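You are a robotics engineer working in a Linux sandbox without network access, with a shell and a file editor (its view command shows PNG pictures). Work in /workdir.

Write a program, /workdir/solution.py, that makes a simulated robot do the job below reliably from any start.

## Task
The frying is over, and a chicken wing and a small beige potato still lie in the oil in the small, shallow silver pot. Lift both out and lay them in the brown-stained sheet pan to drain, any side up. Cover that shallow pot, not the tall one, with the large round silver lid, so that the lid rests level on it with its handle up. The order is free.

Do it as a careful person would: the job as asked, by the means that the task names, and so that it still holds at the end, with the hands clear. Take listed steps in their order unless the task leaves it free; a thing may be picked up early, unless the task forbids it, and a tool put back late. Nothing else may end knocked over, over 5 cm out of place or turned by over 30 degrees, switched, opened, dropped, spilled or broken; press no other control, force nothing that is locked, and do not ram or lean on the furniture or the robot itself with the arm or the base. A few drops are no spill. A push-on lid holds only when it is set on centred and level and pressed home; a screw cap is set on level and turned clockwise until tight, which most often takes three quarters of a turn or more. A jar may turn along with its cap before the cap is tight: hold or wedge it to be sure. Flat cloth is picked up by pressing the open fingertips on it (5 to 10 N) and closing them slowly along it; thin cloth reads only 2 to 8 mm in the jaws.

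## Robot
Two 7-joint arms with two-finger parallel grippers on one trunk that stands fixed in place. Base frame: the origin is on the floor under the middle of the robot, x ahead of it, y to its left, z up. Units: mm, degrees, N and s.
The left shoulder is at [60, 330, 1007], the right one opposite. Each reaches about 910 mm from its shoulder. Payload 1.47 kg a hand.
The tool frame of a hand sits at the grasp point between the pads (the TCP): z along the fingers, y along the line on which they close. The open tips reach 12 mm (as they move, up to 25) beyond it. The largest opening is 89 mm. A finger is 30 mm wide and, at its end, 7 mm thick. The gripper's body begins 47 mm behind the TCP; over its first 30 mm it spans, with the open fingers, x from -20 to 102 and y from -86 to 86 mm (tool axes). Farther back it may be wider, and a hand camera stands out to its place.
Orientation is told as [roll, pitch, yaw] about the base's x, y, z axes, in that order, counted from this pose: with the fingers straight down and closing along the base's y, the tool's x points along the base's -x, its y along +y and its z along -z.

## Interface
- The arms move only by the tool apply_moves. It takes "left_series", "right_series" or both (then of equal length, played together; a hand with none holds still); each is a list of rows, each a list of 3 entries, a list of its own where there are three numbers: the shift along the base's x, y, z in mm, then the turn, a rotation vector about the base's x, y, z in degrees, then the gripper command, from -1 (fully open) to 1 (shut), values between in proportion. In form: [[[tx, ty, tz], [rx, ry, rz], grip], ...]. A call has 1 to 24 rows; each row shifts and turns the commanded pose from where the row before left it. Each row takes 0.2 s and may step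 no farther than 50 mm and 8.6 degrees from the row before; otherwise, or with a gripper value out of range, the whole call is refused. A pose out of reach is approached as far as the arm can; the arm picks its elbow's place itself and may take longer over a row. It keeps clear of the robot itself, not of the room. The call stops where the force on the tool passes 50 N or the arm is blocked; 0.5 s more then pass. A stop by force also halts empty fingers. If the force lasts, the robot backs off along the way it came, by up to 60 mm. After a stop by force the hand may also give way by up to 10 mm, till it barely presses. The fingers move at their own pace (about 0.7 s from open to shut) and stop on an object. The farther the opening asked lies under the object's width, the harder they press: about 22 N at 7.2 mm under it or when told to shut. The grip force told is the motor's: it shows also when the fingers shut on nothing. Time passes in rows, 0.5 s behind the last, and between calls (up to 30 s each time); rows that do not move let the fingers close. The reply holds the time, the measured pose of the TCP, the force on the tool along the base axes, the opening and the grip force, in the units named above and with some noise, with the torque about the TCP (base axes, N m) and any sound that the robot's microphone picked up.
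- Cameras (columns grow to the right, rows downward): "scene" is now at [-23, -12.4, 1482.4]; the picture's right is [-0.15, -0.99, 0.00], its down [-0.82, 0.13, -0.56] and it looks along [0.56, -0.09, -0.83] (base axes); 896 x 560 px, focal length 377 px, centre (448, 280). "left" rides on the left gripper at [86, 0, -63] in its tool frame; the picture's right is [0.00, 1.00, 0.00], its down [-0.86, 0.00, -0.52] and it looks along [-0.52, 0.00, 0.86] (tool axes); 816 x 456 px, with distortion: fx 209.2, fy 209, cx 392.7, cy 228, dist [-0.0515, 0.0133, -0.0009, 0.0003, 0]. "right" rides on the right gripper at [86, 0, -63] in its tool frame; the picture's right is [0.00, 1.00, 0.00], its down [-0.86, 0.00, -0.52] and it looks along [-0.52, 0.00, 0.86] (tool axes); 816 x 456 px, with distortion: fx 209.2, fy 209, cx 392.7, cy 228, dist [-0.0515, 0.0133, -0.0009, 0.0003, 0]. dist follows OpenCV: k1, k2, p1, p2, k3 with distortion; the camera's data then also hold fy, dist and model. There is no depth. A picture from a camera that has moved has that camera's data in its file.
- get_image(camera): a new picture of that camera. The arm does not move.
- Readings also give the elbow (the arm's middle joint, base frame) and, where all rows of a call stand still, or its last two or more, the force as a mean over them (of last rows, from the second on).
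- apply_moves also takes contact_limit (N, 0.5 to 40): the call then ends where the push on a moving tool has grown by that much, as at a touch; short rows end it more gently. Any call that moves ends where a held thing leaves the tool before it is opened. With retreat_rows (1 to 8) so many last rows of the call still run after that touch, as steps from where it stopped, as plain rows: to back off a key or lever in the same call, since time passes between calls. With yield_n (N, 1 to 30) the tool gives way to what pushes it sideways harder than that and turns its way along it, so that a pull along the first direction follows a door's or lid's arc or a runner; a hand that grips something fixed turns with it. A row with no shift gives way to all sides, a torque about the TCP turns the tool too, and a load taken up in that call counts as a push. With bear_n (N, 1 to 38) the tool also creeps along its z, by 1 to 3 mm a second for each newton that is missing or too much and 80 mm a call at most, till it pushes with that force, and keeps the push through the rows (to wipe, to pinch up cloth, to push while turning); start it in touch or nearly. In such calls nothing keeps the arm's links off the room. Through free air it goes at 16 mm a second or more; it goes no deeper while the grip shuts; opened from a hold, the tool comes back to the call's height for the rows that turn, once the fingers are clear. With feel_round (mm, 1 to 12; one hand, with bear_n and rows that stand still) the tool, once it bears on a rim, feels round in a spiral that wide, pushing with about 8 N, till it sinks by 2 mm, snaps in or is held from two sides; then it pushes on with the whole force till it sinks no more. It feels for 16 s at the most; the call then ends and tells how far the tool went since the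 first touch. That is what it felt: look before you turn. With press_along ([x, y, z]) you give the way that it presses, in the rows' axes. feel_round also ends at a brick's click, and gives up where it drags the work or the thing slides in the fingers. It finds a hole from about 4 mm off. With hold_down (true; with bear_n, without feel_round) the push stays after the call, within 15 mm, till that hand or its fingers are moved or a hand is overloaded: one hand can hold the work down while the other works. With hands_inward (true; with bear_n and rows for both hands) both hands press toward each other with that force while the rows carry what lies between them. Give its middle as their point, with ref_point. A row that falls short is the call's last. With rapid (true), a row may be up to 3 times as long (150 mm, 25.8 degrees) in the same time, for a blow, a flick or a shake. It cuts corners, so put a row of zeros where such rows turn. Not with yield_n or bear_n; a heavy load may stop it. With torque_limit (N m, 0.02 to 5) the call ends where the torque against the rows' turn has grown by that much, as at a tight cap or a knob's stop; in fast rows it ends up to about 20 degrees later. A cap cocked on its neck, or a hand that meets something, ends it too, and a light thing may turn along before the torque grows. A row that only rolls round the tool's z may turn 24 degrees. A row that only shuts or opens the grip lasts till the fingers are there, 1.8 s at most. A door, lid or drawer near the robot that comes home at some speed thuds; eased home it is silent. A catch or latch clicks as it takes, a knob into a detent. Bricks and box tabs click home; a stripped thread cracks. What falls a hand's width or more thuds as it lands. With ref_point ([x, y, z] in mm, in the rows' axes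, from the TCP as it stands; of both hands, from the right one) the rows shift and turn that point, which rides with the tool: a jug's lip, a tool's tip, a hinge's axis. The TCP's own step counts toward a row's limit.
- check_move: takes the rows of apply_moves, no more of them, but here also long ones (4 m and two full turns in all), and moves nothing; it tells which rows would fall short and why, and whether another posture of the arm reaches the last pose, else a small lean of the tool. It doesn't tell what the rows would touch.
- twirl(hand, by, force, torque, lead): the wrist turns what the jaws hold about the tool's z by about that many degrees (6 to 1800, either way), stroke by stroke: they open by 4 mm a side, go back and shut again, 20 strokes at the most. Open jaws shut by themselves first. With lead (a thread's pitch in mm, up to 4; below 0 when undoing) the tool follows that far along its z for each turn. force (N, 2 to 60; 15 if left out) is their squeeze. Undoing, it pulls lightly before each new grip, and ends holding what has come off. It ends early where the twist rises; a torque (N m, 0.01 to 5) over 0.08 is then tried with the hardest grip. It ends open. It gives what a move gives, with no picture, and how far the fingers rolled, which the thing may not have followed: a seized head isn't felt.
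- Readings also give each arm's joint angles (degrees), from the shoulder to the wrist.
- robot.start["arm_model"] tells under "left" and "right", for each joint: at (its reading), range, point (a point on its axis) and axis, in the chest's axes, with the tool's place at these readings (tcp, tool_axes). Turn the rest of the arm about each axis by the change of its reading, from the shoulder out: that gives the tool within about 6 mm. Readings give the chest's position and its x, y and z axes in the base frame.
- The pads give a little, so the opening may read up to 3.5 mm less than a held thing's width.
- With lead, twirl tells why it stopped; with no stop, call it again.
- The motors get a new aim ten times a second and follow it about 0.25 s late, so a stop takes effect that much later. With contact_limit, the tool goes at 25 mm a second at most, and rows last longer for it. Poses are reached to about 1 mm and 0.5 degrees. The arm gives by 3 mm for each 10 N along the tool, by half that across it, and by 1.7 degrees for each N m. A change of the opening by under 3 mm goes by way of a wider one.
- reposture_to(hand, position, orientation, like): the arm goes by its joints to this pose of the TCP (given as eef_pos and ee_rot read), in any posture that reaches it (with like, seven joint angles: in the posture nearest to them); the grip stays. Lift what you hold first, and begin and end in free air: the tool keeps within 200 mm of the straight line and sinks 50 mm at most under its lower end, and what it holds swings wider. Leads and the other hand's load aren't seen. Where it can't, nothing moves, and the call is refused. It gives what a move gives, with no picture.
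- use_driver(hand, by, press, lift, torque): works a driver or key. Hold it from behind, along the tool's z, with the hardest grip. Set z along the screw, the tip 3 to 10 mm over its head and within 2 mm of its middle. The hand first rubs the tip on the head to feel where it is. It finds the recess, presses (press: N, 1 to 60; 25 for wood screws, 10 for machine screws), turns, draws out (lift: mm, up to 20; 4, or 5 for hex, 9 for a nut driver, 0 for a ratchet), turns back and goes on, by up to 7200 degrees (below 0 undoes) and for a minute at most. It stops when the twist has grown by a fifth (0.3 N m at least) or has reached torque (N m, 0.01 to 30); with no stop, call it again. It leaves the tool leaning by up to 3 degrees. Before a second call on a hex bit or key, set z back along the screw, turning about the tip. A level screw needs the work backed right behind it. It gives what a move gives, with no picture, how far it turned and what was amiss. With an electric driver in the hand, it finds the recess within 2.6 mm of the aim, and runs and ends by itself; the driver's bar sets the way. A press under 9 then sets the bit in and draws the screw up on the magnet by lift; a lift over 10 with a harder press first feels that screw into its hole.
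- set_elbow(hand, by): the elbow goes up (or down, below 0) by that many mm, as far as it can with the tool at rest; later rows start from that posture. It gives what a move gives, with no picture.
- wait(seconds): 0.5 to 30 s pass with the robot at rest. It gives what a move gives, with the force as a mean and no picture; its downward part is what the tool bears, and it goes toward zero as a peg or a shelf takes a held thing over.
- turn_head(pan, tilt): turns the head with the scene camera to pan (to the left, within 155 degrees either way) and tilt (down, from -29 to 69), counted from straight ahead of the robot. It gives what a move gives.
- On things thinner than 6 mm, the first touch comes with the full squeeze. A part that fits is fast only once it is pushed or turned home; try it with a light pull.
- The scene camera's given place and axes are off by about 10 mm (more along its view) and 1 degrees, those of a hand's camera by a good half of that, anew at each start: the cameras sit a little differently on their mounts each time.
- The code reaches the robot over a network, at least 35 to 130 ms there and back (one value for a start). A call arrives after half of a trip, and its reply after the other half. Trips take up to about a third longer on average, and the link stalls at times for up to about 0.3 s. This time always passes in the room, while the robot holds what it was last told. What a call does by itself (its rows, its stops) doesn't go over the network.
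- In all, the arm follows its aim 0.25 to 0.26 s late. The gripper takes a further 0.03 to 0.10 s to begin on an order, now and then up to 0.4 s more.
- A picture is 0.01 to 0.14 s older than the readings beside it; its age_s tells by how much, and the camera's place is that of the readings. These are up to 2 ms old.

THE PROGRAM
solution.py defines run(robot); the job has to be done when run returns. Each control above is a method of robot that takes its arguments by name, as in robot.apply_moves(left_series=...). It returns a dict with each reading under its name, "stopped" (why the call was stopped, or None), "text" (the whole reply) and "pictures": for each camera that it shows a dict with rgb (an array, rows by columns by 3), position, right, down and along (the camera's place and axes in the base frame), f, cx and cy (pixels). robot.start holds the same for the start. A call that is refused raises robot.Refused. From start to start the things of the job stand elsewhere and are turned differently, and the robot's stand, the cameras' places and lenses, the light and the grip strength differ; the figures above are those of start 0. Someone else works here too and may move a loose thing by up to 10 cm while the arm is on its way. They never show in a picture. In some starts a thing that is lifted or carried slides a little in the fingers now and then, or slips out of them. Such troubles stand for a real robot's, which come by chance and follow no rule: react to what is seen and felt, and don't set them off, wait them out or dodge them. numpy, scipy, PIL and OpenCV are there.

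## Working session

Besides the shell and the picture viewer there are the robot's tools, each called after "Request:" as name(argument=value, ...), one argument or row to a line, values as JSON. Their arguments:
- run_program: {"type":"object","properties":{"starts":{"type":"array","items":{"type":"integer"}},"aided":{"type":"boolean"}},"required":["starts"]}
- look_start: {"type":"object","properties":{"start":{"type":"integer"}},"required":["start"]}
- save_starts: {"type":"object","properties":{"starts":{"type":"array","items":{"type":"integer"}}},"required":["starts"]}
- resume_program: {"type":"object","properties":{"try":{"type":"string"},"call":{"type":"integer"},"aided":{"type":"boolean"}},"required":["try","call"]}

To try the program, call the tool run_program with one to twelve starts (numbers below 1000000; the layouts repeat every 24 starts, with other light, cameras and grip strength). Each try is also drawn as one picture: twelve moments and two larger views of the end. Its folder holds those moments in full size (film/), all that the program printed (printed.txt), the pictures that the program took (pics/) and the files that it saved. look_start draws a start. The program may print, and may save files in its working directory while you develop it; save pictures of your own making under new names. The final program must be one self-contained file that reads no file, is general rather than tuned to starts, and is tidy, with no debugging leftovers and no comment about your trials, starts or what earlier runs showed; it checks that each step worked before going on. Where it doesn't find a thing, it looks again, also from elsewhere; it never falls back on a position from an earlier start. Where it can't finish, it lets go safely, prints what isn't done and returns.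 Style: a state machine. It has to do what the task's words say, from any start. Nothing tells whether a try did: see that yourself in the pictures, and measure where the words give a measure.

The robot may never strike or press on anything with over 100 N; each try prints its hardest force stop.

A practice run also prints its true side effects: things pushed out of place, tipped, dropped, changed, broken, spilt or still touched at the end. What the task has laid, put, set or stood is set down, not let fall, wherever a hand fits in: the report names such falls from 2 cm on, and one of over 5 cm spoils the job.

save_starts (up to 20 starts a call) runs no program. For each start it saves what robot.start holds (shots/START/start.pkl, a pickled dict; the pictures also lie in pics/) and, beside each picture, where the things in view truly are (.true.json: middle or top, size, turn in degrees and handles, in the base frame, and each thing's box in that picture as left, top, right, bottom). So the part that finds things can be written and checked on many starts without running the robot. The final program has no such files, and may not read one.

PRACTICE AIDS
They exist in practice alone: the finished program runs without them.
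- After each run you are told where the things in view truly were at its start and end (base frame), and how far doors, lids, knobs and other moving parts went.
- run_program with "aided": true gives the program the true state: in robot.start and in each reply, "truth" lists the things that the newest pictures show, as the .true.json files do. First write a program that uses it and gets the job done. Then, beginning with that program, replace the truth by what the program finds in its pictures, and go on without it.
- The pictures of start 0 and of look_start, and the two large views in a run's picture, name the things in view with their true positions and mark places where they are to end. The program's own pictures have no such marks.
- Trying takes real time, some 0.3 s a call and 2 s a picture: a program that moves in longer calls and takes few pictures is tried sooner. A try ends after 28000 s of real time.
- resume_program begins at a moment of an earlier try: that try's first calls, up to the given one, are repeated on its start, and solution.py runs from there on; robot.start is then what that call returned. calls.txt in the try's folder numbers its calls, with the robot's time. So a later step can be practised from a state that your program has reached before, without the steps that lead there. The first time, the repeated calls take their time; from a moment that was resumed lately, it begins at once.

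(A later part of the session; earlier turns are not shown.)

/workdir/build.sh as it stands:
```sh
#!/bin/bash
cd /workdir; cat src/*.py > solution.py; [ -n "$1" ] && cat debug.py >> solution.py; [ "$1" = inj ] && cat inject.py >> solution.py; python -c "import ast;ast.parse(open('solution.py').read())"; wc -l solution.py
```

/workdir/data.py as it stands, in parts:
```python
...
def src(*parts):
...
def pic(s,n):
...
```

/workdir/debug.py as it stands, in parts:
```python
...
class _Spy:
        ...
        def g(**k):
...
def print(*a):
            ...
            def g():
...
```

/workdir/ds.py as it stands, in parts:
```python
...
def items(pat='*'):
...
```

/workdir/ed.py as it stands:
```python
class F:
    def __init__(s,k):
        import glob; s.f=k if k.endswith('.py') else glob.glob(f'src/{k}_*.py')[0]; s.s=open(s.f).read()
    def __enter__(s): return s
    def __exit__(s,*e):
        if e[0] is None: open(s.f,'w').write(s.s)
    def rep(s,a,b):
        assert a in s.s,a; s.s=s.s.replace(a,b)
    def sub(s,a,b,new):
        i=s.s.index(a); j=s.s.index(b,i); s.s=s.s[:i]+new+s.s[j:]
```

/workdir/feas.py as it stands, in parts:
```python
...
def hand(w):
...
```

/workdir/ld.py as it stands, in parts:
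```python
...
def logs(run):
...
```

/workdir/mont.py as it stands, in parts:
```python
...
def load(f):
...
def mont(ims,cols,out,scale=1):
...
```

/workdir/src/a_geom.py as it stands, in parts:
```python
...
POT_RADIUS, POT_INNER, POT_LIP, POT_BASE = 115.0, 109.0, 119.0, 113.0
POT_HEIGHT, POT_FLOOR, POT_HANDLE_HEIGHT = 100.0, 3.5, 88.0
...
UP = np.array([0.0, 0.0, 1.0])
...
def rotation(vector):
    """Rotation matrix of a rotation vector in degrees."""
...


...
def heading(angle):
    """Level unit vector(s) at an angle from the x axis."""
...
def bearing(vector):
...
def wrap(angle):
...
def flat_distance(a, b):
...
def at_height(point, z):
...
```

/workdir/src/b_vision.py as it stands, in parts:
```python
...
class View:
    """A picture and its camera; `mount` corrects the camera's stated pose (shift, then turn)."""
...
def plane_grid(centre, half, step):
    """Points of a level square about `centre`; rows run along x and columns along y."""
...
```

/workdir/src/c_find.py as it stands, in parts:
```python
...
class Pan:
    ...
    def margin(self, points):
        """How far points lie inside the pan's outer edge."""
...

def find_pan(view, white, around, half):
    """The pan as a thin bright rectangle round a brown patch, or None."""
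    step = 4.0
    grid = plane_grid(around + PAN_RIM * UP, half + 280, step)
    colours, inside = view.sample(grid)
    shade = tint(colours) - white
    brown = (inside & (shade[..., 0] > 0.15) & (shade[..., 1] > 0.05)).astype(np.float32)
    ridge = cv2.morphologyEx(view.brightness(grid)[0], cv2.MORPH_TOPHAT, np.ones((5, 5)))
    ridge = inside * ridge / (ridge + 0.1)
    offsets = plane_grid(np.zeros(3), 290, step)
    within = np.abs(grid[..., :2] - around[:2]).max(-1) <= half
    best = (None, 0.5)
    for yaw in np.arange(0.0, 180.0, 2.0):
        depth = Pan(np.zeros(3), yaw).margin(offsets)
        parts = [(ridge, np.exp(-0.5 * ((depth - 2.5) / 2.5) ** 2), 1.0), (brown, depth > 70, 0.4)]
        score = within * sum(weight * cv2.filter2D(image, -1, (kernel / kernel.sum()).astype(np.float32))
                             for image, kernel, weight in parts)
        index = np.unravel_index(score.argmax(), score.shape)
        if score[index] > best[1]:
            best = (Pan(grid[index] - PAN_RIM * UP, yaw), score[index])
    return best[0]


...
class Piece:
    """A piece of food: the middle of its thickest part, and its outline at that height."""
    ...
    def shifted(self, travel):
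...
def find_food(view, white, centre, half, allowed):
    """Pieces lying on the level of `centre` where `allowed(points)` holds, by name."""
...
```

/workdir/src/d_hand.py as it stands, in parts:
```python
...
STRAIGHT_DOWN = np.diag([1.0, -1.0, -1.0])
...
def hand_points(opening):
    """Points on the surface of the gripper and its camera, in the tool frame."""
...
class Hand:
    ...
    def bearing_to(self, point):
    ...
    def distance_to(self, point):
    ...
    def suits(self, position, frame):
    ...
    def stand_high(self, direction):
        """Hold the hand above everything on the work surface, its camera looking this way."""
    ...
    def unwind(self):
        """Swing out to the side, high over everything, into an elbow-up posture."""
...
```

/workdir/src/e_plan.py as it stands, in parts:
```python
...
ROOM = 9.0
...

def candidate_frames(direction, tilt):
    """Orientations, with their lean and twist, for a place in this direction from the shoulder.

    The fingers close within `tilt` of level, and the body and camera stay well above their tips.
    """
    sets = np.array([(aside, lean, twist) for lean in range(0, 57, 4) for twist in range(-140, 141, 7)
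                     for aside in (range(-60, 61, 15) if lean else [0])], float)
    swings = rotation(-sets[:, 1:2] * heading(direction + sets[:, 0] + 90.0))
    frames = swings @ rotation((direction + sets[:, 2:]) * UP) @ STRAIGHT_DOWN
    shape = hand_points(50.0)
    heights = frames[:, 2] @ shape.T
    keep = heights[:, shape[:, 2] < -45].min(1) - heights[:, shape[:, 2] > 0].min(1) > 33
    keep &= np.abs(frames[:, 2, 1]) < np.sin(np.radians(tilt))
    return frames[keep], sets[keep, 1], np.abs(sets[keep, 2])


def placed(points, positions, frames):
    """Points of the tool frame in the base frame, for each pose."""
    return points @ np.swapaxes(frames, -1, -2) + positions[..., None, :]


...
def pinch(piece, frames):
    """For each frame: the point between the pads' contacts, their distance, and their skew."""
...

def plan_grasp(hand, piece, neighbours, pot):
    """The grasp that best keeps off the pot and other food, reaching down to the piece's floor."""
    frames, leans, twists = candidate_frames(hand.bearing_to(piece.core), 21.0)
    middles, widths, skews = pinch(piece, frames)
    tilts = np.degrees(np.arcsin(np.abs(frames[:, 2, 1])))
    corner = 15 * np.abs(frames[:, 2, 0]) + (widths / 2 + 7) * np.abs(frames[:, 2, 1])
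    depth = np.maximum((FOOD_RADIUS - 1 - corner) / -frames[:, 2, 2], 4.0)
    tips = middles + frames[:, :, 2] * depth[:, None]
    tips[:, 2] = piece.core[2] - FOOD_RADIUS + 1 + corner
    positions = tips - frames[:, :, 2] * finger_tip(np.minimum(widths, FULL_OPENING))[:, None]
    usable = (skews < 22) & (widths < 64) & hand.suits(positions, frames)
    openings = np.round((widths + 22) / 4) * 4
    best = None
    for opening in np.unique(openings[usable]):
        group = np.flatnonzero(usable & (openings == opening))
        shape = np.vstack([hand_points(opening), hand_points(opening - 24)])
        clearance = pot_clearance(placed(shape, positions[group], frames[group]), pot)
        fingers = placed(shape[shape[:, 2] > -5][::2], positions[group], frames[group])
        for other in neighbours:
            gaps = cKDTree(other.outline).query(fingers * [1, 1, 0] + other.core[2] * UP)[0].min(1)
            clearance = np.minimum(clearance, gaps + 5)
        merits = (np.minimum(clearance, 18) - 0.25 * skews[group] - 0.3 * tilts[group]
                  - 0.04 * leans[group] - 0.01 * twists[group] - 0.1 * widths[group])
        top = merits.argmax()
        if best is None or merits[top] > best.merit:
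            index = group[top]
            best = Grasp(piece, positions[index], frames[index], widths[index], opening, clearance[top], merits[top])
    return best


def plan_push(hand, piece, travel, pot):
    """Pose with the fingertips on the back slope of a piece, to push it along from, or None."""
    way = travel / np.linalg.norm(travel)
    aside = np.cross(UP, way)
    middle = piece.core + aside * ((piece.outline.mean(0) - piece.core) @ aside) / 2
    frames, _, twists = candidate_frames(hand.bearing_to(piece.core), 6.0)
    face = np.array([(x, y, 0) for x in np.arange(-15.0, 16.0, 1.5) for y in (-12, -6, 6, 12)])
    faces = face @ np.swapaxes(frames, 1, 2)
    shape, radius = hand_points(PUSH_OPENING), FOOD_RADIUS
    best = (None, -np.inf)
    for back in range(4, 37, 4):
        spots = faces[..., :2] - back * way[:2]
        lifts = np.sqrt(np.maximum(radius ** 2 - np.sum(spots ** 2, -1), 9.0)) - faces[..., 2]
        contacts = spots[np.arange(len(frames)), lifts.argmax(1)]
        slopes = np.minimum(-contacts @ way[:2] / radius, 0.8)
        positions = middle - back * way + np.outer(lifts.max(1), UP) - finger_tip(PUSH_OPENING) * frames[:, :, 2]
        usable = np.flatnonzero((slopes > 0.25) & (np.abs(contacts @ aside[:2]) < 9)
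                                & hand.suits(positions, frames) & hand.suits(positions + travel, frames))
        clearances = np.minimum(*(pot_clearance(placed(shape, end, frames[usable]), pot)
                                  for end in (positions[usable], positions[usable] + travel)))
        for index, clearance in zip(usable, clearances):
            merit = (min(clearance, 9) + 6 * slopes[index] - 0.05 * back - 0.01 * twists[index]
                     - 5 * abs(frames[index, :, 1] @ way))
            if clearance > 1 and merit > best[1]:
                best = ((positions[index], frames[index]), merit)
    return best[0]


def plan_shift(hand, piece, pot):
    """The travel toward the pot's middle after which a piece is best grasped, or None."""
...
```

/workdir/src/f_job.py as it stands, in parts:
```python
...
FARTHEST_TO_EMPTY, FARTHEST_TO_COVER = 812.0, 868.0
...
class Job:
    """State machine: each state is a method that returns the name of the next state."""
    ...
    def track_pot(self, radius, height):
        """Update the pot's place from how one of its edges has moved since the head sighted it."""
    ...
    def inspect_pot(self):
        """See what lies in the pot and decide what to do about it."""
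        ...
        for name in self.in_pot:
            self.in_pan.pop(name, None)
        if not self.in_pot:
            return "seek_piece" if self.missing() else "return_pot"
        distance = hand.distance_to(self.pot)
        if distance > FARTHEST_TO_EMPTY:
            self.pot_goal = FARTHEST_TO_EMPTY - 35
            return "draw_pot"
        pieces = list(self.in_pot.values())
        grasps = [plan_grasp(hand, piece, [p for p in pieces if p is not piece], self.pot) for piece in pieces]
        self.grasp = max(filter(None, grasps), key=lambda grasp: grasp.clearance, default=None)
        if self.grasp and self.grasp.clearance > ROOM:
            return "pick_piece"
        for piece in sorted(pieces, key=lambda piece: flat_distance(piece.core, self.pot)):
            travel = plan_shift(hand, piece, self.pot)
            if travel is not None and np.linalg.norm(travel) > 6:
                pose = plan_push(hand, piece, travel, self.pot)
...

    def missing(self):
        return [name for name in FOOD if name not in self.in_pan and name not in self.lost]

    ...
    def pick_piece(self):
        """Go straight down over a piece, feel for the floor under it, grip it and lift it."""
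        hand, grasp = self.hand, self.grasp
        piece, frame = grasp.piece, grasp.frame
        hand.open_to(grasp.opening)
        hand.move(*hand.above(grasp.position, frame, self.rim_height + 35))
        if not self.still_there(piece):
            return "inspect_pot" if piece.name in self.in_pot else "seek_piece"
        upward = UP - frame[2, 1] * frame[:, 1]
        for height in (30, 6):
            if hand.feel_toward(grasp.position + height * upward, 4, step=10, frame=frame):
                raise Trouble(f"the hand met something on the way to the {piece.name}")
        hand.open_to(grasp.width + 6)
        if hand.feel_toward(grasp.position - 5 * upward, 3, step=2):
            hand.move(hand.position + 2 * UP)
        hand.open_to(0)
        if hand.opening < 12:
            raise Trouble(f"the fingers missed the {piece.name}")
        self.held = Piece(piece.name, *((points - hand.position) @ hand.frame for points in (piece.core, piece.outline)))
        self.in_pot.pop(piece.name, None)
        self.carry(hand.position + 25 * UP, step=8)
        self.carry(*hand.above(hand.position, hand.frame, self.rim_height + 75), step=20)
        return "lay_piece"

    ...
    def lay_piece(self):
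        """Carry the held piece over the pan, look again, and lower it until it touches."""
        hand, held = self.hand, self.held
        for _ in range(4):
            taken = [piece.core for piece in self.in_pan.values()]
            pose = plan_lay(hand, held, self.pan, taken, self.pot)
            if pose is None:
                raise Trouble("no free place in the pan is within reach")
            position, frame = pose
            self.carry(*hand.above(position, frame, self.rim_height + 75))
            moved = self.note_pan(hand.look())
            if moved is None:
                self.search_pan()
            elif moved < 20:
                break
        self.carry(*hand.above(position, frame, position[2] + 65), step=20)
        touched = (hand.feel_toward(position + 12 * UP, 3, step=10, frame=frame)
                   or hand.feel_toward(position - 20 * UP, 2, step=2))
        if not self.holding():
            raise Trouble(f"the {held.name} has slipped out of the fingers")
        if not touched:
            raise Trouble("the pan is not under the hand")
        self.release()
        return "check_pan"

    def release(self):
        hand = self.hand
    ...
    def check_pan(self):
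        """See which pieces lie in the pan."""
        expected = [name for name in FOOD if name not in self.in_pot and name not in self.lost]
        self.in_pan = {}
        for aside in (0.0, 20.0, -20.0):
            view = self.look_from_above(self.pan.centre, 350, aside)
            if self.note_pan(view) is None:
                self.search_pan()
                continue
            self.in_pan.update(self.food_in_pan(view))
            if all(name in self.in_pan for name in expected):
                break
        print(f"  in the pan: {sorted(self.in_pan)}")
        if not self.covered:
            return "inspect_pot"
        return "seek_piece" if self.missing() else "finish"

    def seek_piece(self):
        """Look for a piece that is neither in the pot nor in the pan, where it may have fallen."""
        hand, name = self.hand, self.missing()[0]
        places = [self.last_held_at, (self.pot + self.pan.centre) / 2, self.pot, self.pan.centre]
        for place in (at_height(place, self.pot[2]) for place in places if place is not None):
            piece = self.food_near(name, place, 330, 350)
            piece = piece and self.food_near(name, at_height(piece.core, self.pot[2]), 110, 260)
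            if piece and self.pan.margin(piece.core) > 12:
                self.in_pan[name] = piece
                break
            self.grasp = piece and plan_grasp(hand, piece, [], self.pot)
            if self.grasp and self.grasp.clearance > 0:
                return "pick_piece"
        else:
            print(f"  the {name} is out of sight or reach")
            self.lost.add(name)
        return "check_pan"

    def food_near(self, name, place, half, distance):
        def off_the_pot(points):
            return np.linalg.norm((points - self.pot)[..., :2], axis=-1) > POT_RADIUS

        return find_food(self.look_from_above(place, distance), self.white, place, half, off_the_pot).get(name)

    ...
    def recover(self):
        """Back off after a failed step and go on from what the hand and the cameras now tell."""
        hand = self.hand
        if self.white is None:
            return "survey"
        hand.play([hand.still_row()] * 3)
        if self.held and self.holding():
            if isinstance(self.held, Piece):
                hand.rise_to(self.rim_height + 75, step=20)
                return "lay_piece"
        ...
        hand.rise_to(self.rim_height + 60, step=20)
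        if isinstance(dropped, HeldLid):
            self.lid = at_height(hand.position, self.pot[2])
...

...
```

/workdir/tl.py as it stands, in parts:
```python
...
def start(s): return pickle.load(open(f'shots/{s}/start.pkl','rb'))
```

```bash
cd /workdir && sed -n 1,140p src/f_job.py
```

```text
# ---------------------------------------------------------------------------- the job

FOOD = ("potato", "wing")
FARTHEST_TO_EMPTY, FARTHEST_TO_COVER = 812.0, 868.0


@dataclass
class HeldLid:
    """The lid's foot point in the tool frame, the hand's lean, and where it was picked up."""
    foot: np.ndarray
    direction: float
    lean: float
    origin: np.ndarray


@dataclass
class Sighting:
    """A head picture of the open pot, where it shows the pot, and where the pot really stood."""
    view: View
    seen: np.ndarray
    pot: np.ndarray


class Job:
    """State machine: each state is a method that returns the name of the next state."""

    VISITS = {"survey": 3, "calibrate": 4, "inspect_pot": 40, "draw_pot": 8, "shift_piece": 12,
              "pick_piece": 16, "lay_piece": 16, "check_pan": 24, "seek_piece": 8, "return_pot": 8,
              "sight_pot": 10, "pick_lid": 10, "cover_pot": 10, "check_lid": 10, "recover": 20}

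    def __init__(self, robot):
        self.robot = robot
        self.hands = {side: Hand(robot, side) for side in ("left", "right")}
        self.hand = None
        self.white = self.sighting = self.doubted = None
        self.pot = self.pot_home = self.pot_goal = self.pan = self.lid = None
        self.grasp = self.shift = self.held = self.last_held_at = None
        self.in_pot, self.in_pan, self.lost = {}, {}, set()
        self.lid_moved = self.covered = False

    def run(self):
        state, visits = "survey", Counter()
        while state != "finish":
            visits[state] += 1
            if visits[state] > self.VISITS[state]:
                print(f"giving up after too many attempts at {state}")
                break
            print(state)
            try:
                state = getattr(self, state)()
            except (Trouble, self.robot.Refused) as trouble:
                print(f"  {trouble}")
                state = "recover"
        self.finish()

    # ------------------------------------------------------------------ looking

    @property
    def rim_height(self):
        return self.pot[2] + POT_HEIGHT

    def head_view(self):
        return View(self.robot.get_image(camera="scene")["pictures"]["scene"])

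    def head_views(self):
        """Head pictures: as it stands, then turned to either side, then toward the pot again."""
        yield self.head_view()
        for pan in (-35.0, 35.0, 0.0):
            self.robot.turn_head(pan=pan, tilt=50.0)
            yield self.head_view()

    def high_views(self):
        """Pictures from the hand, high above the work, starting at the pot and going round."""
        for aside in (0.0, 45.0, -45.0):
            self.hand.stand_high(self.hand.bearing_to(self.pot) + aside)
            yield self.hand.look()
        self.hand.stand_high(self.hand.bearing_to(self.pot))

    def search(self, name, finder):
        """Search the whole work surface with the head, and failing that with the hand."""
        area = at_height([500.0, 0.0], self.pot[2])
        for views in (self.head_views, self.high_views):
            for view in views():
                found = finder(view, area, 850)
                if found is not None:
                    return found
        raise Trouble(f"the {name} is not in sight")

    def search_pot(self):
        found = self.search("pot", lambda view, area, half: find_pot(view, area, half, area[2] + NEAR_HEIGHTS))
        self.pot = at_height(found, self.pot[2])

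    def search_pan(self):
        self.pan = self.search("pan", lambda view, *area: find_pan(view, white_point([view.picture]), *area))

    def note_pot(self, view):
        """Update the pot's place from a close view; returns how far off it was, or None."""
        found = measure_rim(view, self.pot, 140, POT_LIP, POT_HEIGHT)
        if found is None or abs(found[2] - self.pot[2]) > 12:
            return None
        moved, self.pot = flat_distance(found, self.pot), at_height(found, self.pot[2])
        return moved

    def look_into_pot(self, aside=0.0):
        """A picture down into the pot, wherever it stands now."""
        self.hand.rise_to(self.rim_height + 35)
        for _ in range(4):
            view = self.hand.look_at(self.pot + POT_HEIGHT * UP, 142 + abs(aside), 34 + 0.25 * abs(aside), aside)
            moved = self.note_pot(view)
            if moved is None:
                self.hand.stand_high(self.hand.bearing_to(self.pot))
                self.search_pot()
            elif moved < 25:
                return view
        raise Trouble("the pot cannot be measured")

    def food_in_pot(self, view):
        return find_food(view, self.white, self.pot + POT_FLOOR * UP, POT_RADIUS,
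                         lambda points: np.linalg.norm((points - self.pot)[..., :2], axis=-1) < POT_INNER + 4)

    def food_in_pan(self, view):
        return find_food(view, self.white, self.pan.centre + PAN_FLOOR * UP, 280,
                         lambda points: self.pan.margin(points) > 8)

    def note_pan(self, view):
        """Update the pan's place from a view; returns how far off it was, or None."""
        found = find_pan(view, self.white, self.pan.centre, 150)
        if found is None:
            return None
        travel, self.pan = found.centre - self.pan.centre, found
        self.in_pan = {name: piece.shifted(travel) for name, piece in self.in_pan.items()}
        return np.linalg.norm(travel)

    def look_from_above(self, target, distance, aside=0.0):
        """A picture of a place on the work surface, at a slant if it is far away."""
        hand = self.hand
        hand.rise_to(self.rim_height + 50)
        lean = np.interp(hand.distance_to(target), [400, 700, 950], [18, 31, 42])
        return hand.look_at(target, distance, lean, aside, aside)
```

```bash
cd /workdir && cat > mc.py <<'EOF'
"""offline policy test on random places of the food"""
from data import *
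from ld import logs
import types,sys,collections,time
from scipy.spatial import cKDTree
m=src('a','b','c','d','e','f')
st=pickle.load(open('shots/0/start.pkl','rb'))
e=[e for e in logs('019_start257') if e['fn'][0]=='look_into_pot'][0]; p0=e['pot']
F0=m.find_food(m.View(e['pic'],e['mount']),e['white'],p0+[0,0,3.5],115,lambda g:np.linalg.norm((g-p0)[...,:2],axis=-1)<113)
POTS=[(806,-537),(842,-431),(771,-573),(850,440),(912,-290)]
def scatter(rng,pot,names):
    out={}
    for k in names:
        while True:
            f=F0[k]; R=m.rotation([0,0,rng.uniform(0,360)]); c=m.at_height(pot+[*rng.uniform(-95,95,2),0],f.core[2]); o=(f.outline-f.core)@R.T+c
            if np.linalg.norm((o-pot)[:,:2],axis=1).max()<108 and all(cKDTree(q.outline).query(o)[0].min()>2 and m.flat_distance(q.core,c)>36 for q in out.values()): break
        out[k]=m.Piece(k,c,o)
    return out
def trial(seed,verbose=False):
    rng=np.random.default_rng(seed); job=m.Job(types.SimpleNamespace(start=st)); job.pot=np.array([*POTS[seed%5],752.]); job.pan=1
    job.hand=h=job.hands['left' if job.pot[1]>0 else 'right']
    food=scatter(rng,job.pot,[('wing','potato'),('wing',),('wing','potato'),('potato',)][seed//5%4])
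    job.look_into_pot=lambda *a:None; job.food_in_pot=lambda v:dict(food); job.missing=lambda:[]; seq=[]
    desc=lambda:' '.join(f'{k}(r{m.flat_distance(f.core,job.pot):.0f} a{m.wrap(m.bearing(f.core-job.pot)-h.bearing_to(job.pot)):.0f} o{m.wrap(m.bearing(f.outline.mean(0)-f.core)-h.bearing_to(job.pot)):.0f})' for k,f in food.items())+f' D{h.distance_to(job.pot):.0f}'
    for i in range(12):
        if not food: return True,seq,''
        try: s=job.inspect_pot()
        except m.Trouble: s='stuck'
        if s=='pick_piece': food.pop(job.grasp.piece.name); seq.append('P' if job.grasp.clearance>m.ROOM else 'p')
        elif s=='shift_piece': pc,_,tr=job.shift; food[pc.name]=pc.shifted(tr); seq.append('s')
        elif s=='draw_pot':
            d=(job.pot_goal-h.distance_to(job.pot))*m.heading(h.bearing_to(job.pot)); job.pot=job.pot+d; food.update({k:f.shifted(d) for k,f in food.items()}); seq.append('D')
        else: break
    return False,seq,desc()
if __name__=='__main__':
    from multiprocessing import Pool
    t=time.time(); R=Pool(2).map(trial,range(int(sys.argv[1]),int(sys.argv[2])))
    print(sum(r[0] for r in R),'of',len(R),round(time.time()-t),collections.Counter(''.join(r[1]) for r in R if r[0]).most_common(14))
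    for i,r in enumerate(R):
        if not r[0]: print(i+int(sys.argv[1]),''.join(r[1]),r[2])
EOF
OMP_NUM_THREADS=1 python mc.py 0 100
```

```text
70 of 100 82 [('P', 16), ('sP', 7), ('DsP', 7), ('PsP', 5), ('DP', 5), ('PDsP', 4), ('PP', 4), ('DPsP', 2), ('DDsP', 2), ('sPDP', 2), ('DsPDp', 2), ('DPDp', 1), ('Dp', 1), ('DPP', 1)]
2 PD wing(r71 a142 o-20) D706
3 sPDD wing(r76 a123 o-110) D708
11 PD potato(r81 a-114 o115) D743
12 sPD potato(r81 a113 o51) D706
13 DPD wing(r72 a116 o-146) D708
17 D potato(r65 a-171 o-168) D706
20 sPD potato(r78 a-160 o3) D729
21 PD potato(r66 a158 o120) D743
27 D wing(r80 a-97 o137) D706
30 DsP wing(r77 a-150 o0) D729
34 DDP wing(r86 a-37 o-134) D732
36 D potato(r77 a112 o-59) D743
37 D potato(r87 a-51 o141) D706
53 sPDD potato(r81 a149 o-163) D708
54 DPD wing(r79 a-177 o72) D732
58 DD potato(r69 a168 o-29) D708
60 PD potato(r84 a-137 o40) D729
63 DsPD potato(r80 a-97 o-23) D708
67 D wing(r71 a-163 o35) D706
72 PD wing(r83 a-2 o-131) D706
73 DDsP potato(r86 a-66 o24) D708
74 DPD potato(r73 a-143 o-97) D732
75 D potato(r73 a170 o-39) D729
79 DD potato(r79 a-110 o38) D732
82 D wing(r86 a-20 o-115) potato(r85 a121 o-119) D706
86 D wing(r65 a168 o96) D743
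87 D wing(r82 a-30 o92) D706
92 PD wing(r85 a-142 o102) D706
93 PDD potato(r90 a-78 o18) D708
98 DD potato(r84 a-168 o-34) D708
```

```bash
cd /workdir && cat > mc2.py <<'EOF'
from mc import *
rng=np.random.default_rng(1); job=m.Job(types.SimpleNamespace(start=st)); h=job.hands['right']
for D in (775,730):
  pot=m.at_height(h.shoulder+D*m.heading(-15.),752)
  for k in('potato','wing'):
    for a in (0,45,90,135,180):
        o=''
        for ori in (0,45,90,135):
            f=F0[k]; R=m.rotation([0,0,ori-15+a-m.bearing(f.outline.mean(0)-f.core)+180]); rel=(f.outline-f.core)@R.T
            for r in range(95,0,-1):
                c=m.at_height(pot+r*m.heading(-15.+a),f.core[2])
                if np.linalg.norm((rel+c-pot)[:,:2],axis=1).max()<108: break
            p=m.Piece(k,c,rel+c); g=m.plan_grasp(h,p,[],pot); t=m.plan_shift(h,p,pot); t2=t if t is not None else (pot-c)*[1,1,0]; ps=m.plan_push(h,p,t2,pot)
            o+=f' | r{r} g{g.clearance if g else -99:4.0f} shift {"ok" if t is not None else "--"} push {"ok" if ps else "--"}'
        print(D,k[:4],f'{a:3d}',o)
EOF
python mc2.py
```

```text
775 pota   0  | r88 g  -1 shift ok push -- | r85 g   6 shift ok push -- | r87 g   3 shift ok push -- | r86 g  -3 shift ok push --
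775 pota  45  | r88 g  -3 shift ok push -- | r85 g   4 shift ok push -- | r87 g   5 shift ok push -- | r86 g  -3 shift ok push --
775 pota  90  | r88 g  -3 shift ok push ok | r85 g  -3 shift ok push -- | r87 g  -3 shift ok push ok | r86 g  -3 shift ok push --
775 pota 135  | r88 g  -3 shift ok push -- | r85 g  -3 shift ok push -- | r87 g  -3 shift ok push ok | r86 g  -3 shift ok push --
775 pota 180  | r88 g  -3 shift ok push -- | r85 g  -3 shift ok push -- | r87 g  -2 shift ok push -- | r86 g  -3 shift ok push --
775 wing   0  | r79 g   9 shift ok push -- | r82 g  -2 shift ok push -- | r81 g -99 shift ok push -- | r51 g  16 shift ok push ok
775 wing  45  | r79 g  11 shift ok push -- | r82 g -99 shift ok push -- | r81 g  -3 shift ok push -- | r51 g  19 shift ok push ok
775 wing  90  | r79 g   5 shift ok push -- | r82 g  -3 shift ok push -- | r81 g  -3 shift ok push -- | r51 g   9 shift ok push ok
775 wing 135  | r79 g  -3 shift ok push -- | r82 g  -3 shift ok push -- | r81 g  -3 shift ok push -- | r51 g  -3 shift ok push --
775 wing 180  | r79 g  -2 shift ok push -- | r82 g  -3 shift ok push -- | r81 g  -3 shift ok push -- | r51 g  -2 shift ok push ok
730 pota   0  | r88 g  -3 shift ok push -- | r85 g   5 shift ok push -- | r87 g   2 shift ok push -- | r86 g  -3 shift ok push --
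730 pota  45  | r88 g  -3 shift ok push -- | r85 g   3 shift ok push -- | r87 g   4 shift ok push -- | r86 g  -3 shift ok push --
730 pota  90  | r88 g  -3 shift ok push ok | r85 g  -3 shift ok push -- | r87 g  -3 shift ok push ok | r86 g  -3 shift ok push --
730 pota 135  | r88 g  -3 shift ok push ok | r85 g  -3 shift ok push -- | r87 g  -3 shift ok push ok | r86 g  -3 shift ok push --
730 pota 180  | r88 g  -3 shift ok push ok | r85 g  -3 shift ok push -- | r87 g  -2 shift ok push ok | r86 g  -3 shift ok push ok
730 wing   0  | r79 g   8 shift ok push -- | r82 g  -3 shift ok push -- | r81 g  -3 shift ok push -- | r51 g  18 shift ok push ok
730 wing  45  | r79 g  12 shift ok push -- | r82 g  -3 shift ok push -- | r81 g  -3 shift ok push -- | r51 g  19 shift ok push ok
730 wing  90  | r79 g   5 shift ok push -- | r82 g  -2 shift ok push -- | r81 g  -3 shift ok push -- | r51 g   9 shift ok push ok
730 wing 135  | r79 g  -3 shift ok push -- | r82 g  -3 shift ok push -- | r81 g  -3 shift ok push -- | r51 g  -3 shift ok push ok
730 wing 180  | r79 g  -2 shift ok push -- | r82 g  -3 shift ok push -- | r81 g  -3 shift ok push -- | r51 g  -2 shift ok push ok
```

```bash
cd /workdir && cat > /tmp/e.py <<'EOF'
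from ed import F
with F('a') as f:
    f.rep("from scipy.spatial import cKDTree","from scipy.spatial import ConvexHull, cKDTree")
with F('e') as f:
    f.sub("def candidate_frames","def placed",'''def candidate_frames(direction, tilt, spread=60):
    """Orientations, with their lean and twist, that lean within `spread` of a direction.

    The fingers close within `tilt` of level, and the body and camera stay well above their tips.
    """
    sets = np.array([(aside, lean, twist) for lean in range(0, 57, 4) for twist in range(-140, 141, 7)
                     for aside in (range(-spread, spread + 1, 15) if lean else [0])], float)
    swings = rotation(-sets[:, 1:2] * heading(direction + sets[:, 0] + 90.0))
    frames = swings @ rotation((direction + sets[:, 2:]) * UP) @ STRAIGHT_DOWN
    shape = hand_points(50.0)
    body, tips = ((frames[:, 2] @ part[ConvexHull(part).vertices].T).min(1)
                  for part in (shape[shape[:, 2] < -45], shape[shape[:, 2] > 0]))
    keep = (body - tips > 33) & (np.abs(frames[:, 2, 1]) < np.sin(np.radians(tilt)))
    return frames[keep], sets[keep, 1], np.abs(sets[keep, 2])


''')
    f.rep('''def plan_grasp(hand, piece, neighbours, pot):
    """The grasp that best keeps off the pot and other food, reaching down to the piece's floor."""
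    frames, leans, twists = candidate_frames(hand.bearing_to(piece.core), 21.0)
    middles, widths, skews = pinch(piece, frames)
''','''def plan_grasp(hand, piece, neighbours, pot, tight=False):
    """The grasp that best keeps off the pot and other food, reaching down to the piece's floor.

    A tight grasp, for a piece at the wall, opens less and takes it with the edge of the pads.
    """
    frames, leans, twists = candidate_frames(hand.bearing_to(piece.core), 21.0, 180 if tight else 60)
    middles, widths, skews = pinch(piece, frames)
    if tight:
        along = np.cross(UP, frames[:, :, 1])
        middles += along * np.clip(0.15 * along @ (pot - piece.core), -8, 8)[:, None]
''')
    f.rep("usable = (skews < 22) & (widths < 64) & hand.suits(positions, frames)\n    openings = np.round((widths + 22) / 4) * 4",
          "usable = (skews < (30 if tight else 22)) & (widths < 64) & hand.suits(positions, frames)\n    openings = np.round((widths + (12 if tight else 22)) / 4) * 4")
    f.rep("hand_points(opening - 24)])","hand_points(widths[group].mean() - 2)])")
    f.rep("    frames, _, twists = candidate_frames(hand.bearing_to(piece.core), 6.0)","    frames, _, twists = candidate_frames(hand.bearing_to(piece.core), 6.0, 180)")
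with F('f') as f:
    f.sub("        pieces = list(self.in_pot.values())","    def missing",'''        if self.choose_grasp(ROOM, tight=False):
            return "pick_piece"
        if self.choose_shift():
            return "shift_piece"
        if self.choose_grasp(4.0, tight=True):
            return "pick_piece"
        if distance > NEAREST_TO_DRAW + 20:
            self.pot_goal = max(distance - 45, NEAREST_TO_DRAW)
            return "draw_pot"
        if self.choose_grasp(-1.0, tight=True):
            return "pick_piece"
        print("  the hand cannot get at the food in the pot")
        self.lost.update(self.in_pot)
        return "return_pot"

    def choose_grasp(self, room, tight):
        """Plan the grasp with the most room; returns whether that is enough."""
        pieces = self.in_pot.values()
        grasps = [plan_grasp(self.hand, piece, [other for other in pieces if other is not piece], self.pot, tight)
                  for piece in pieces]
        self.grasp = max(filter(None, grasps), key=lambda grasp: grasp.clearance, default=None)
        return self.grasp is not None and self.grasp.clearance > room

    def choose_shift(self):
        """Plan a push that makes room round a piece; returns whether there is one."""
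        for piece in sorted(self.in_pot.values(), key=lambda piece: flat_distance(piece.core, self.pot)):
            travel = plan_shift(self.hand, piece, self.pot)
            if travel is not None and np.linalg.norm(travel) > 6:
                pose = plan_push(self.hand, piece, travel, self.pot)
                if pose:
                    self.shift = (piece, pose, travel)
                    return True
        return False

''')
    f.rep("FARTHEST_TO_EMPTY, FARTHEST_TO_COVER = 812.0, 868.0","NEAREST_TO_DRAW, FARTHEST_TO_EMPTY, FARTHEST_TO_COVER = 695.0, 812.0, 868.0")
EOF
python /tmp/e.py; OMP_NUM_THREADS=1 python mc.py 0 100
```

```text
  the hand cannot get at the food in the pot
  the hand cannot get at the food in the pot
  the hand cannot get at the food in the pot
  the hand cannot get at the food in the pot
  the hand cannot get at the food in the pot
  the hand cannot get at the food in the pot
94 of 100 67 [('P', 22), ('DP', 9), ('PP', 8), ('sP', 7), ('PsP', 5), ('DsP', 5), ('sPP', 4), ('PDsP', 3), ('sPDp', 3), ('p', 3), ('DsPP', 3), ('Pp', 2), ('DPsP', 2), ('sPDP', 2)]
3 sPDD wing(r76 a123 o-110) D708
13 DPD wing(r72 a116 o-146) D708
34 DPDD wing(r86 a-37 o-134) D695
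54 DPDD wing(r79 a-177 o72) D695
82 pD wing(r86 a-20 o-115) D706
92 PD wing(r85 a-142 o102) D706
```

```bash
cd /workdir && cat > /tmp/e.py <<'EOF'
from ed import F
with F('c') as f:
    f.rep('''

def find_pan(''','''
    def wall(self):
        """Points along the pan's sloping wall."""
        grid = plane_grid(self.centre, 290, 4.0)
        return grid[np.abs(self.margin(grid) - 10) < 10]


def find_pan(''')
with F('e') as f:
    f.rep("def plan_grasp(hand, piece, neighbours, pot, tight=False):","def plan_grasp(hand, piece, obstacles, pot, tight=False):")
    f.rep("keeps off the pot and other food, reaching down to the piece's floor.","keeps off the pot and low obstacles (sets of points), reaching down to the floor.")
    f.rep('''        for other in neighbours:
            gaps = cKDTree(other.outline).query(fingers * [1, 1, 0] + other.core[2] * UP)[0].min(1)
''','''        for obstacle in obstacles:
            gaps = cKDTree(obstacle[:, :2]).query(fingers[..., :2])[0].min(1)
''')
with F('f') as f:
    f.rep("[other for other in pieces if other is not piece], self.pot, tight)","[p.outline for p in pieces if p is not piece], self.pot, tight)")
    f.rep("self.in_pot, self.in_pan, self.lost = {}, {}, set()","self.in_pot, self.in_pan, self.fallen, self.lost = {}, {}, set(), set()")
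    f.rep('''        return find_food(view, self.white, self.pot + POT_FLOOR * UP, POT_RADIUS,
                         lambda points: np.linalg.norm((points - self.pot)[..., :2], axis=-1) < POT_INNER + 4)
''','''        pieces = find_food(view, self.white, self.pot + POT_FLOOR * UP, POT_RADIUS,
                           lambda points: np.linalg.norm((points - self.pot)[..., :2], axis=-1) < POT_INNER + 4)
        return {name: piece for name, piece in pieces.items() if name not in self.lost}
''')
    f.rep('''        self.in_pot.pop(piece.name, None)
''','''        self.in_pot.pop(piece.name, None)
        self.in_pan.pop(piece.name, None)
''')
    f.rep('''return "inspect_pot" if piece.name in self.in_pot else "seek_piece"''','''return "inspect_pot" if piece.name in self.in_pot else "check_pan"''')
    f.rep('''        self.release()
        return "check_pan"
''','''        self.release()
        self.fallen.discard(held.name)
        return "check_pan"
''')
    f.rep('''        """See which pieces lie in the pan."""''','''        """See which pieces lie in the pan; one that fell into it is picked up again and laid down."""''')
    f.rep('''        if not self.covered:
            return "inspect_pot"
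''','''        if any(self.choose_open_grasp(self.in_pan[name]) for name in sorted(self.fallen & set(self.in_pan))):
            return "pick_piece"
        if not self.covered:
            return "inspect_pot"
''')
    f.rep('''            self.grasp = piece and plan_grasp(hand, piece, [], self.pot)
            if self.grasp and self.grasp.clearance > 0:
                return "pick_piece"
''','''            if piece and self.choose_open_grasp(piece):
                return "pick_piece"
''')
    f.rep("hand, name = self.hand, self.missing()[0]","name = self.missing()[0]")
    f.rep('''    def food_near(''','''    def choose_open_grasp(self, piece):
        """Plan the grasp of a piece outside the pot; returns whether there is one."""
        obstacles = [self.pan.wall()] + [other.outline for other in self.in_pan.values() if other is not piece]
        self.grasp = plan_grasp(self.hand, piece, obstacles, self.pot)
        return self.grasp is not None and self.grasp.clearance > 0

    def food_near(''')
    f.rep('''        self.hand.stand_high(self.hand.bearing_to(self.pot))
        self.track_pot(POT_BASE, 2.0)
''','''        self.hand.stand_high(self.hand.bearing_to(self.pot))
        self.hand.unwind()
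        self.track_pot(POT_BASE, 2.0)
        self.hand.stand_high(self.hand.bearing_to(self.pot))
''')
    f.rep('''        if isinstance(dropped, HeldLid):''','''        if isinstance(dropped, Piece):
            self.fallen.add(dropped.name)
        if isinstance(dropped, HeldLid):''')
with F('inject.py') as f:
    i=f.s.index("PLAN={"); f.s=f.s[:i]+'''PLAN={0:[('lay_piece','potato',1,0.33),('lay_piece','wing',1,0.6),('lid_off',[25,25,0])],
 1:[('lay_piece','potato',1,1.0),('lay_piece','wing',1,0.85),('cover_pot','lid',3,0.4)],
 2:[('pick_piece','potato',2,(80,170)),('lid_moved',[60,70,0]),('pan_moved',[-70,60,0]),('cover_pot','lid',3,0.6)],
 4:[('pick_piece','potato',2,(80,20)),('pick_piece','wing',2,(70,-100)),('cover_pot','lid',2,1.0)]}
'''
EOF
python /tmp/e.py; ./build.sh inj
```

```text
1465 solution.py
```

Request:
run_program(
  starts=[0,1,2,4],
  aided=true,
)

```text
start 0: the program ran to its end; ended at 557 s after 423 calls; force stops 0; side effects: drumette was dropped, not set down; potato was dropped, not set down; picture: runs/021_start0/film.png
truly, at the start (base frame, mm): chicken wing middle [773.0, -508.0, 772.0], turned -135.0 degrees; stained sheet pan top [718.0, 0.0, 755.0], turned -135.0 degrees; new potato middle [838.0, -575.0, 771.0], turned -135.0 degrees; pot lid middle [316.0, -210.0, 775.0], turned -64.0 degrees; shallow fry pot middle [806.0, -537.0, 802.0], turned -45.0 degrees
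truly, at the end (base frame, mm): chicken wing middle [648.0, 61.0, 767.0], turned 89.0 degrees; stained sheet pan top [716.0, 2.0, 755.0], turned -135.0 degrees; new potato middle [733.0, -41.0, 771.0], turned 1.0 degrees; pot lid middle [826.0, -510.0, 875.0], turned -13.0 degrees; shallow fry pot middle [806.0, -537.0, 802.0], turned -45.0 degrees
truly, parts that move: yellow lighter trigger slides from 0 (shut) to 9 (open) mm: -0 at the start, -0 to -0 on the way, -0 at the end; thermometer spring clip turns from -8 (shut) to 30 (open) degrees: -5.7 at the start, -5.7 to -5.7 on the way, -5.7 at the end
layout 0 [('lay_piece', 'potato', 1, 0.33), ('lay_piece', 'wing', 1, 0.6), ('lid_off', [25, 25, 0])]
lay_piece !  heard: thud 31
lay_piece (injected slip)
lay_piece !  heard: thud 67
lay_piece (injected slip)
pick_piece the hand met something on the way to the wing
pick_piece the hand met something on the way to the wing
pick_piece the hand met something on the way to the wing
pick_piece the hand met something on the way to the wing
pick_piece the hand met something on the way to the wing
pick_lid no grip on the lid's handle reaches the pot
pick_lid no grip on the lid's handle reaches the pot
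pick_lid no grip on the lid's handle reaches the pot
pick_lid no grip on the lid's handle reaches the pot
pick_lid no grip on the lid's handle reaches the pot
pick_lid no grip on the lid's handle reaches the pot
pick_lid no grip on the lid's handle reaches the pot
pick_lid no grip on the lid's handle reaches the pot
pick_lid no grip on the lid's handle reaches the pot
check_lid giving up after too many attempts at pick_lid
check_lid not done: the pot is not covered
 C i P L REC c i sh i P L REC c i SEEK P L c i SEEK P REC i SEEK P REC i SEEK P REC i SEEK P REC i SEEK P REC i SEEK P L c i r s PL CV cl PL REC cl PL REC cl PL REC cl PL REC cl PL REC cl PL REC cl PL REC cl PL REC cl PL REC cl

start 1: the program ran to its end; ended at 531 s after 338 calls; force stops 0; side effects: pot lid on the floor; pot lid was dropped, not set down; drumette was dropped, not set down; potato was dropped, not set down; picture: runs/021_start1/film.png
truly, at the start (base frame, mm): stained sheet pan top [754.0, 106.0, 755.0], turned -135.0 degrees; new potato middle [873.0, -469.0, 771.0], turned -135.0 degrees; pot lid middle [375.0, -155.0, 775.0], turned -37.0 degrees; shallow fry pot middle [842.0, -431.0, 802.0], turned -45.0 degrees
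truly, at the end (base frame, mm): chicken wing middle [698.0, 134.0, 771.0], turned -139.0 degrees; stained sheet pan top [754.0, 106.0, 755.0], turned -135.0 degrees; new potato middle [805.0, 78.0, 773.0], turned -124.0 degrees; pot lid middle [255.0, -839.0, -11.0], turned -39.0 degrees; shallow fry pot middle [842.0, -431.0, 802.0], turned -45.0 degrees
truly, parts that move: yellow lighter trigger slides from 0 (shut) to 9 (open) mm: -0 at the start, -0 to -0 on the way, -0 at the end; thermometer spring clip turns from -8 (shut) to 30 (open) degrees: -5.7 at the start, -5.7 to -5.7 on the way, -5.7 at the end
layout 1 [('lay_piece', 'potato', 1, 1.0), ('lay_piece', 'wing', 1, 0.85), ('cover_pot', 'lid', 3, 0.4)]
lay_piece !  heard: thud 31
lay_piece (injected slip)
lay_piece !  heard: thud 86
lay_piece (injected slip)
cover_pot !  heard: thud 141
cover_pot (injected slip)
check_lid the lid is not on the pot
pick_lid the lid is not in sight
check_lid the lid is not on the pot
pick_lid the lid is not in sight
check_lid the lid is not on the pot
pick_lid the lid is not in sight
check_lid the lid is not on the pot
pick_lid the lid is not in sight
check_lid the lid is not on the pot
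pick_lid the lid is not in sight
check_lid the lid is not on the pot
pick_lid the lid is not in sight
check_lid the lid is not on the pot
pick_lid the lid is not in sight
check_lid the lid is not on the pot
pick_lid the lid is not in sight
check_lid the lid is not on the pot
pick_lid the lid is not in sight
check_lid the lid is not on the pot
check_lid giving up after too many attempts at pick_lid
check_lid not done: the pot is not covered
 C i P L REC c P L c i sh i P L REC c P L c i r s PL CV REC cl PL REC cl PL REC cl PL REC cl PL REC cl PL REC cl PL REC cl PL REC cl PL REC cl PL REC cl

start 2: the program ran to its end; ended at 859 s after 588 calls; force stops 0; side effects: none; picture: runs/021_start2/film.png
truly, at the start (base frame, mm): stained sheet pan top [683.0, -35.0, 755.0], turned -135.0 degrees; new potato middle [803.0, -610.0, 771.0], turned -135.0 degrees; pot lid middle [342.0, -243.0, 775.0], turned -52.0 degrees; shallow fry pot middle [771.0, -573.0, 802.0], turned -45.0 degrees
truly, at the end (base frame, mm): chicken wing middle [684.0, -108.0, 771.0], turned -151.0 degrees; stained sheet pan top [683.0, -35.0, 755.0], turned -135.0 degrees; new potato middle [604.0, -36.0, 771.0], turned 23.0 degrees; pot lid middle [555.0, -527.0, 832.0], turned -43.0 degrees; shallow fry pot middle [769.0, -572.0, 802.0], turned -45.0 degrees
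truly, parts that move: yellow lighter trigger slides from 0 (shut) to 9 (open) mm: -0 at the start, -0 to -0 on the way, -0 at the end; thermometer spring clip turns from -8 (shut) to 30 (open) degrees: -5.7 at the start, -5.7 to -5.7 on the way, -5.7 at the end
layout 2 [('pick_piece', 'potato', 2, (80, 170)), ('lid_moved', [60, 70, 0]), ('pan_moved', [-70, 60, 0]), ('cover_pot', 'lid', 3, 0.6)]
pick_piece !  heard: thud 31
pick_piece (injected slip)
cover_pot (injected slip)
check_lid the lid is not on the pot
pick_lid the lid cannot be measured
check_lid the lid is not on the pot
pick_lid the lid cannot be measured
check_lid the lid is not on the pot
pick_lid the lid cannot be measured
check_lid the lid is not on the pot
pick_lid the lid cannot be measured
check_lid the lid is not on the pot
pick_lid the lid cannot be measured
check_lid the lid is not on the pot
pick_lid the lid cannot be measured
check_lid the lid is not on the pot
pick_lid the lid cannot be measured
check_lid the lid is not on the pot
pick_lid the lid cannot be measured
check_lid the lid is not on the pot
check_lid giving up after too many attempts at pick_lid
check_lid not done: the pot is not covered
 C i P REC c i sh i sh i P L c i P L c i r s PL PL CV REC cl PL REC cl PL REC cl PL REC cl PL REC cl PL REC cl PL REC cl PL REC cl PL REC cl

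start 4: the program ran to its end; ended at 411 s after 260 calls; force stops 0; side effects: none; picture: runs/021_start4/film.png
truly, at the start (base frame, mm): stained sheet pan top [408.0, 758.0, 755.0], turned -90.0 degrees; new potato middle [899.0, 436.0, 771.0], turned -90.0 degrees; pot lid middle [442.0, 305.0, 775.0], turned -56.0 degrees; shallow fry pot middle [850.0, 440.0, 802.0], turned 0.0 degrees; stained sheet pan middle [408.0, 758.0, 765.0], turned -89.0 degrees
truly, at the end (base frame, mm): chicken wing middle [344.0, 786.0, 771.0], turned 65.0 degrees; stained sheet pan top [408.0, 758.0, 755.0], turned -90.0 degrees; new potato middle [451.0, 728.0, 771.0], turned -60.0 degrees; pot lid middle [847.0, 412.0, 875.0], turned -174.0 degrees; shallow fry pot middle [846.0, 412.0, 802.0], turned -3.0 degrees
truly, parts that move: yellow lighter trigger slides from 0 (shut) to 9 (open) mm: -0 at the start, -0 to -0 on the way, -0 at the end
layout 4 [('pick_piece', 'potato', 2, (80, 20)), ('pick_piece', 'wing', 2, (70, -100)), ('cover_pot', 'lid', 2, 1.0)]
pick_piece !  heard: thud 41
pick_piece (injected slip)
pick_piece (injected slip)
lay_piece ! stop 122 stopped in row 6 (left hand): the held thing left the tool; the commanded pose is now the measured one
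lay_piece the move was stopped: stopped in row 6 (left hand): the held thing left the tool; the commanded pose is now the measured one
cover_pot !  heard: thud 217
cover_pot (injected slip)
check_lid the lid is not on the pot
check_pan done
 C i P REC c i sh i sh i sh i P REC c i P L REC c i sh i P L c i P L c i r s PL CV REC cl PL CV cl c
```

```bash
cd /workdir && grep -n "SEEK\|seek_piece\|pick_piece\|~\|pick_lid" runs/021_start0/dbg.txt | cut -c1-200 | sed -n 3,32p; python - <<'EOF'
from ld import logs
L=logs('021_start0'); print([(e['call'],e['fn'][0][:9],e['fn'][1][:9]) for e in L if 95<e['call']<135 or 285<e['call']<320])
L=logs('021_start2'); print([(e['call'],e['fn'][0][:9],e['fn'][1][:9]) for e in L if 150<e['call']<215])
EOF
```

```text
14:pick_piece [65 t=100] width 33.7 q [-29.  58.  26.  44. -10.  66. -49.]
21:seek_piece [87 t=129] potato cl 18 w 48 polar [772.  -3. 781. -35. -20. -71.]
22:pick_piece [98 t=146] width 44.1 q [ 17.  61. -26.  46. -18.  60.  88.]
27:seek_piece [124 t=182] wing cl 11 w 38 polar [860.  11. 780.  -0. -48.   7.]
28:pick_piece   the hand met something on the way to the wing
31:seek_piece [142 t=206] wing cl 14 w 38 polar [861.  11. 780.   0. -48.  -7.]
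32:pick_piece   the hand met something on the way to the wing
35:seek_piece [160 t=232] wing cl 11 w 38 polar [860.  11. 780.   0. -48.   7.]
36:pick_piece   the hand met something on the way to the wing
39:seek_piece [178 t=256] wing cl 11 w 38 polar [860.  11. 780.  -0. -48.   7.]
40:pick_piece   the hand met something on the way to the wing
43:seek_piece [196 t=280] wing cl 12 w 38 polar [860.  11. 780.   0. -48.   7.]
44:pick_piece    ~ potato [735. -42. 771.] -> [730. -42. 773.] yaw 2.0 tilt 6 call 201
48:seek_piece [214 t=304] wing cl 14 w 38 polar [860.  11. 780.   0. -48.  -7.]
49:pick_piece [225 t=320] width 31.3 q [15. 61. -7. 53. 12. 19.  1.]
56:pick_lid [257 t=367] width 7.6 q [-20. -39.  64. 163.  24.  44.  83.]
60:pick_lid   no grip on the lid's handle reaches the pot
64:pick_lid   no grip on the lid's handle reaches the pot
68:pick_lid   no grip on the lid's handle reaches the pot
72:pick_lid   no grip on the lid's handle reaches the pot
76:pick_lid   no grip on the lid's handle reaches the pot
80:pick_lid   no grip on the lid's handle reaches the pot
84:pick_lid   no grip on the lid's handle reaches the pot
88:pick_lid   no grip on the lid's handle reaches the pot
92:pick_lid   no grip on the lid's handle reaches the pot
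96:giving up after too many attempts at pick_lid
[(100, 'lay_piece', 'run'), (110, 'look_from', 'check_pan'), (112, 'look_from', 'check_pan'), (114, 'look_from', 'check_pan'), (116, 'look_into', 'inspect_p'), (118, 'look_into', 'inspect_p'), (120, 'look_into', 'inspect_p'), (122, 'look_from', 'food_near'), (124, 'look_from', 'food_near'), (127, 'still_the', 'pick_piec'), (134, 'look_into', 'inspect_p'), (286, 'look_from', 'check_lid'), (291, 'head_view', 'head_on_p'), (295, 'locate_li', 'pick_lid'), (302, 'look_from', 'check_lid'), (307, 'head_view', 'head_on_p'), (311, 'locate_li', 'pick_lid'), (318, 'look_from', 'check_lid')]
[(154, 'look_from', 'check_lid'), (155, 'head_view', 'head_view'), (157, 'head_view', 'head_view'), (159, 'head_view', 'head_view'), (161, 'head_view', 'head_view'), (164, 'high_view', 'search'), (166, 'locate_li', 'pick_lid'), (167, 'head_view', 'head_view'), (169, 'head_view', 'head_view'), (171, 'head_view', 'head_view'), (173, 'head_view', 'head_view'), (177, 'high_view', 'search'), (179, 'locate_li', 'pick_lid'), (180, 'head_view', 'head_view'), (182, 'head_view', 'head_view'), (184, 'head_view', 'head_view'), (186, 'head_view', 'head_view'), (190, 'high_view', 'search'), (192, 'locate_li', 'pick_lid'), (193, 'head_view', 'head_view'), (195, 'head_view', 'head_view'), (197, 'head_view', 'head_view'), (199, 'head_view', 'head_view'), (203, 'high_view', 'search'), (205, 'locate_li', 'pick_lid'), (208, 'look_from', 'check_lid'), (209, 'head_view', 'head_view'), (211, 'head_view', 'head_view'), (213, 'head_view', 'head_view')]
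```

```bash
cd /workdir && python - <<'EOF'
from ld import logs
from mont import mont
import cv2
ims=[]
for r,cs in(('021_start0',(124,127,295)),('021_start2',(154,155,166))):
    for e in logs(r):
        if e['call'] in cs: ims.append(cv2.resize(e['pic']['rgb'],(612,342),interpolation=cv2.INTER_AREA)); print(e['call'],e['T']['wing'],e['T']['lid'])
mont(ims,3,'v.png')
EOF
sed -n 128,133p runs/021_start0/calls.txt; grep -n "" src/f_job.py | sed -n '/def locate_lid/,/def cover_pot/p' | head -5
```

```text
124 (array([ 937., -164.,  763.]), 16.0) (array([ 316., -210.,  775.]), -64.0)
127 (array([ 937., -164.,  763.]), 16.0) (array([ 316., -210.,  775.]), -64.0)
295 (array([648.,  61., 767.]), 89.0) (array([ 826., -510.,  875.]), -13.0)
154 (array([ 684., -108.,  771.]), -151.0) (array([ 555., -527.,  832.]), -43.0)
155 (array([ 684., -108.,  771.]), -151.0) (array([ 555., -527.,  832.]), -43.0)
166 (array([ 684., -108.,  771.]), -151.0) (array([ 555., -527.,  832.]), -43.0)
128 188.4 s apply_moves
129 189.6 s apply_moves
130 190.7 s apply_moves
131 192.7 s apply_moves
132 194.0 s apply_moves
133 196.9 s apply_moves
451:    def locate_lid(self):
452:        """Measure the lid from above; returns the direction of its handle."""
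453:        hand = self.hand
454:        for _ in range(4):
455:            if self.lid is None:
```

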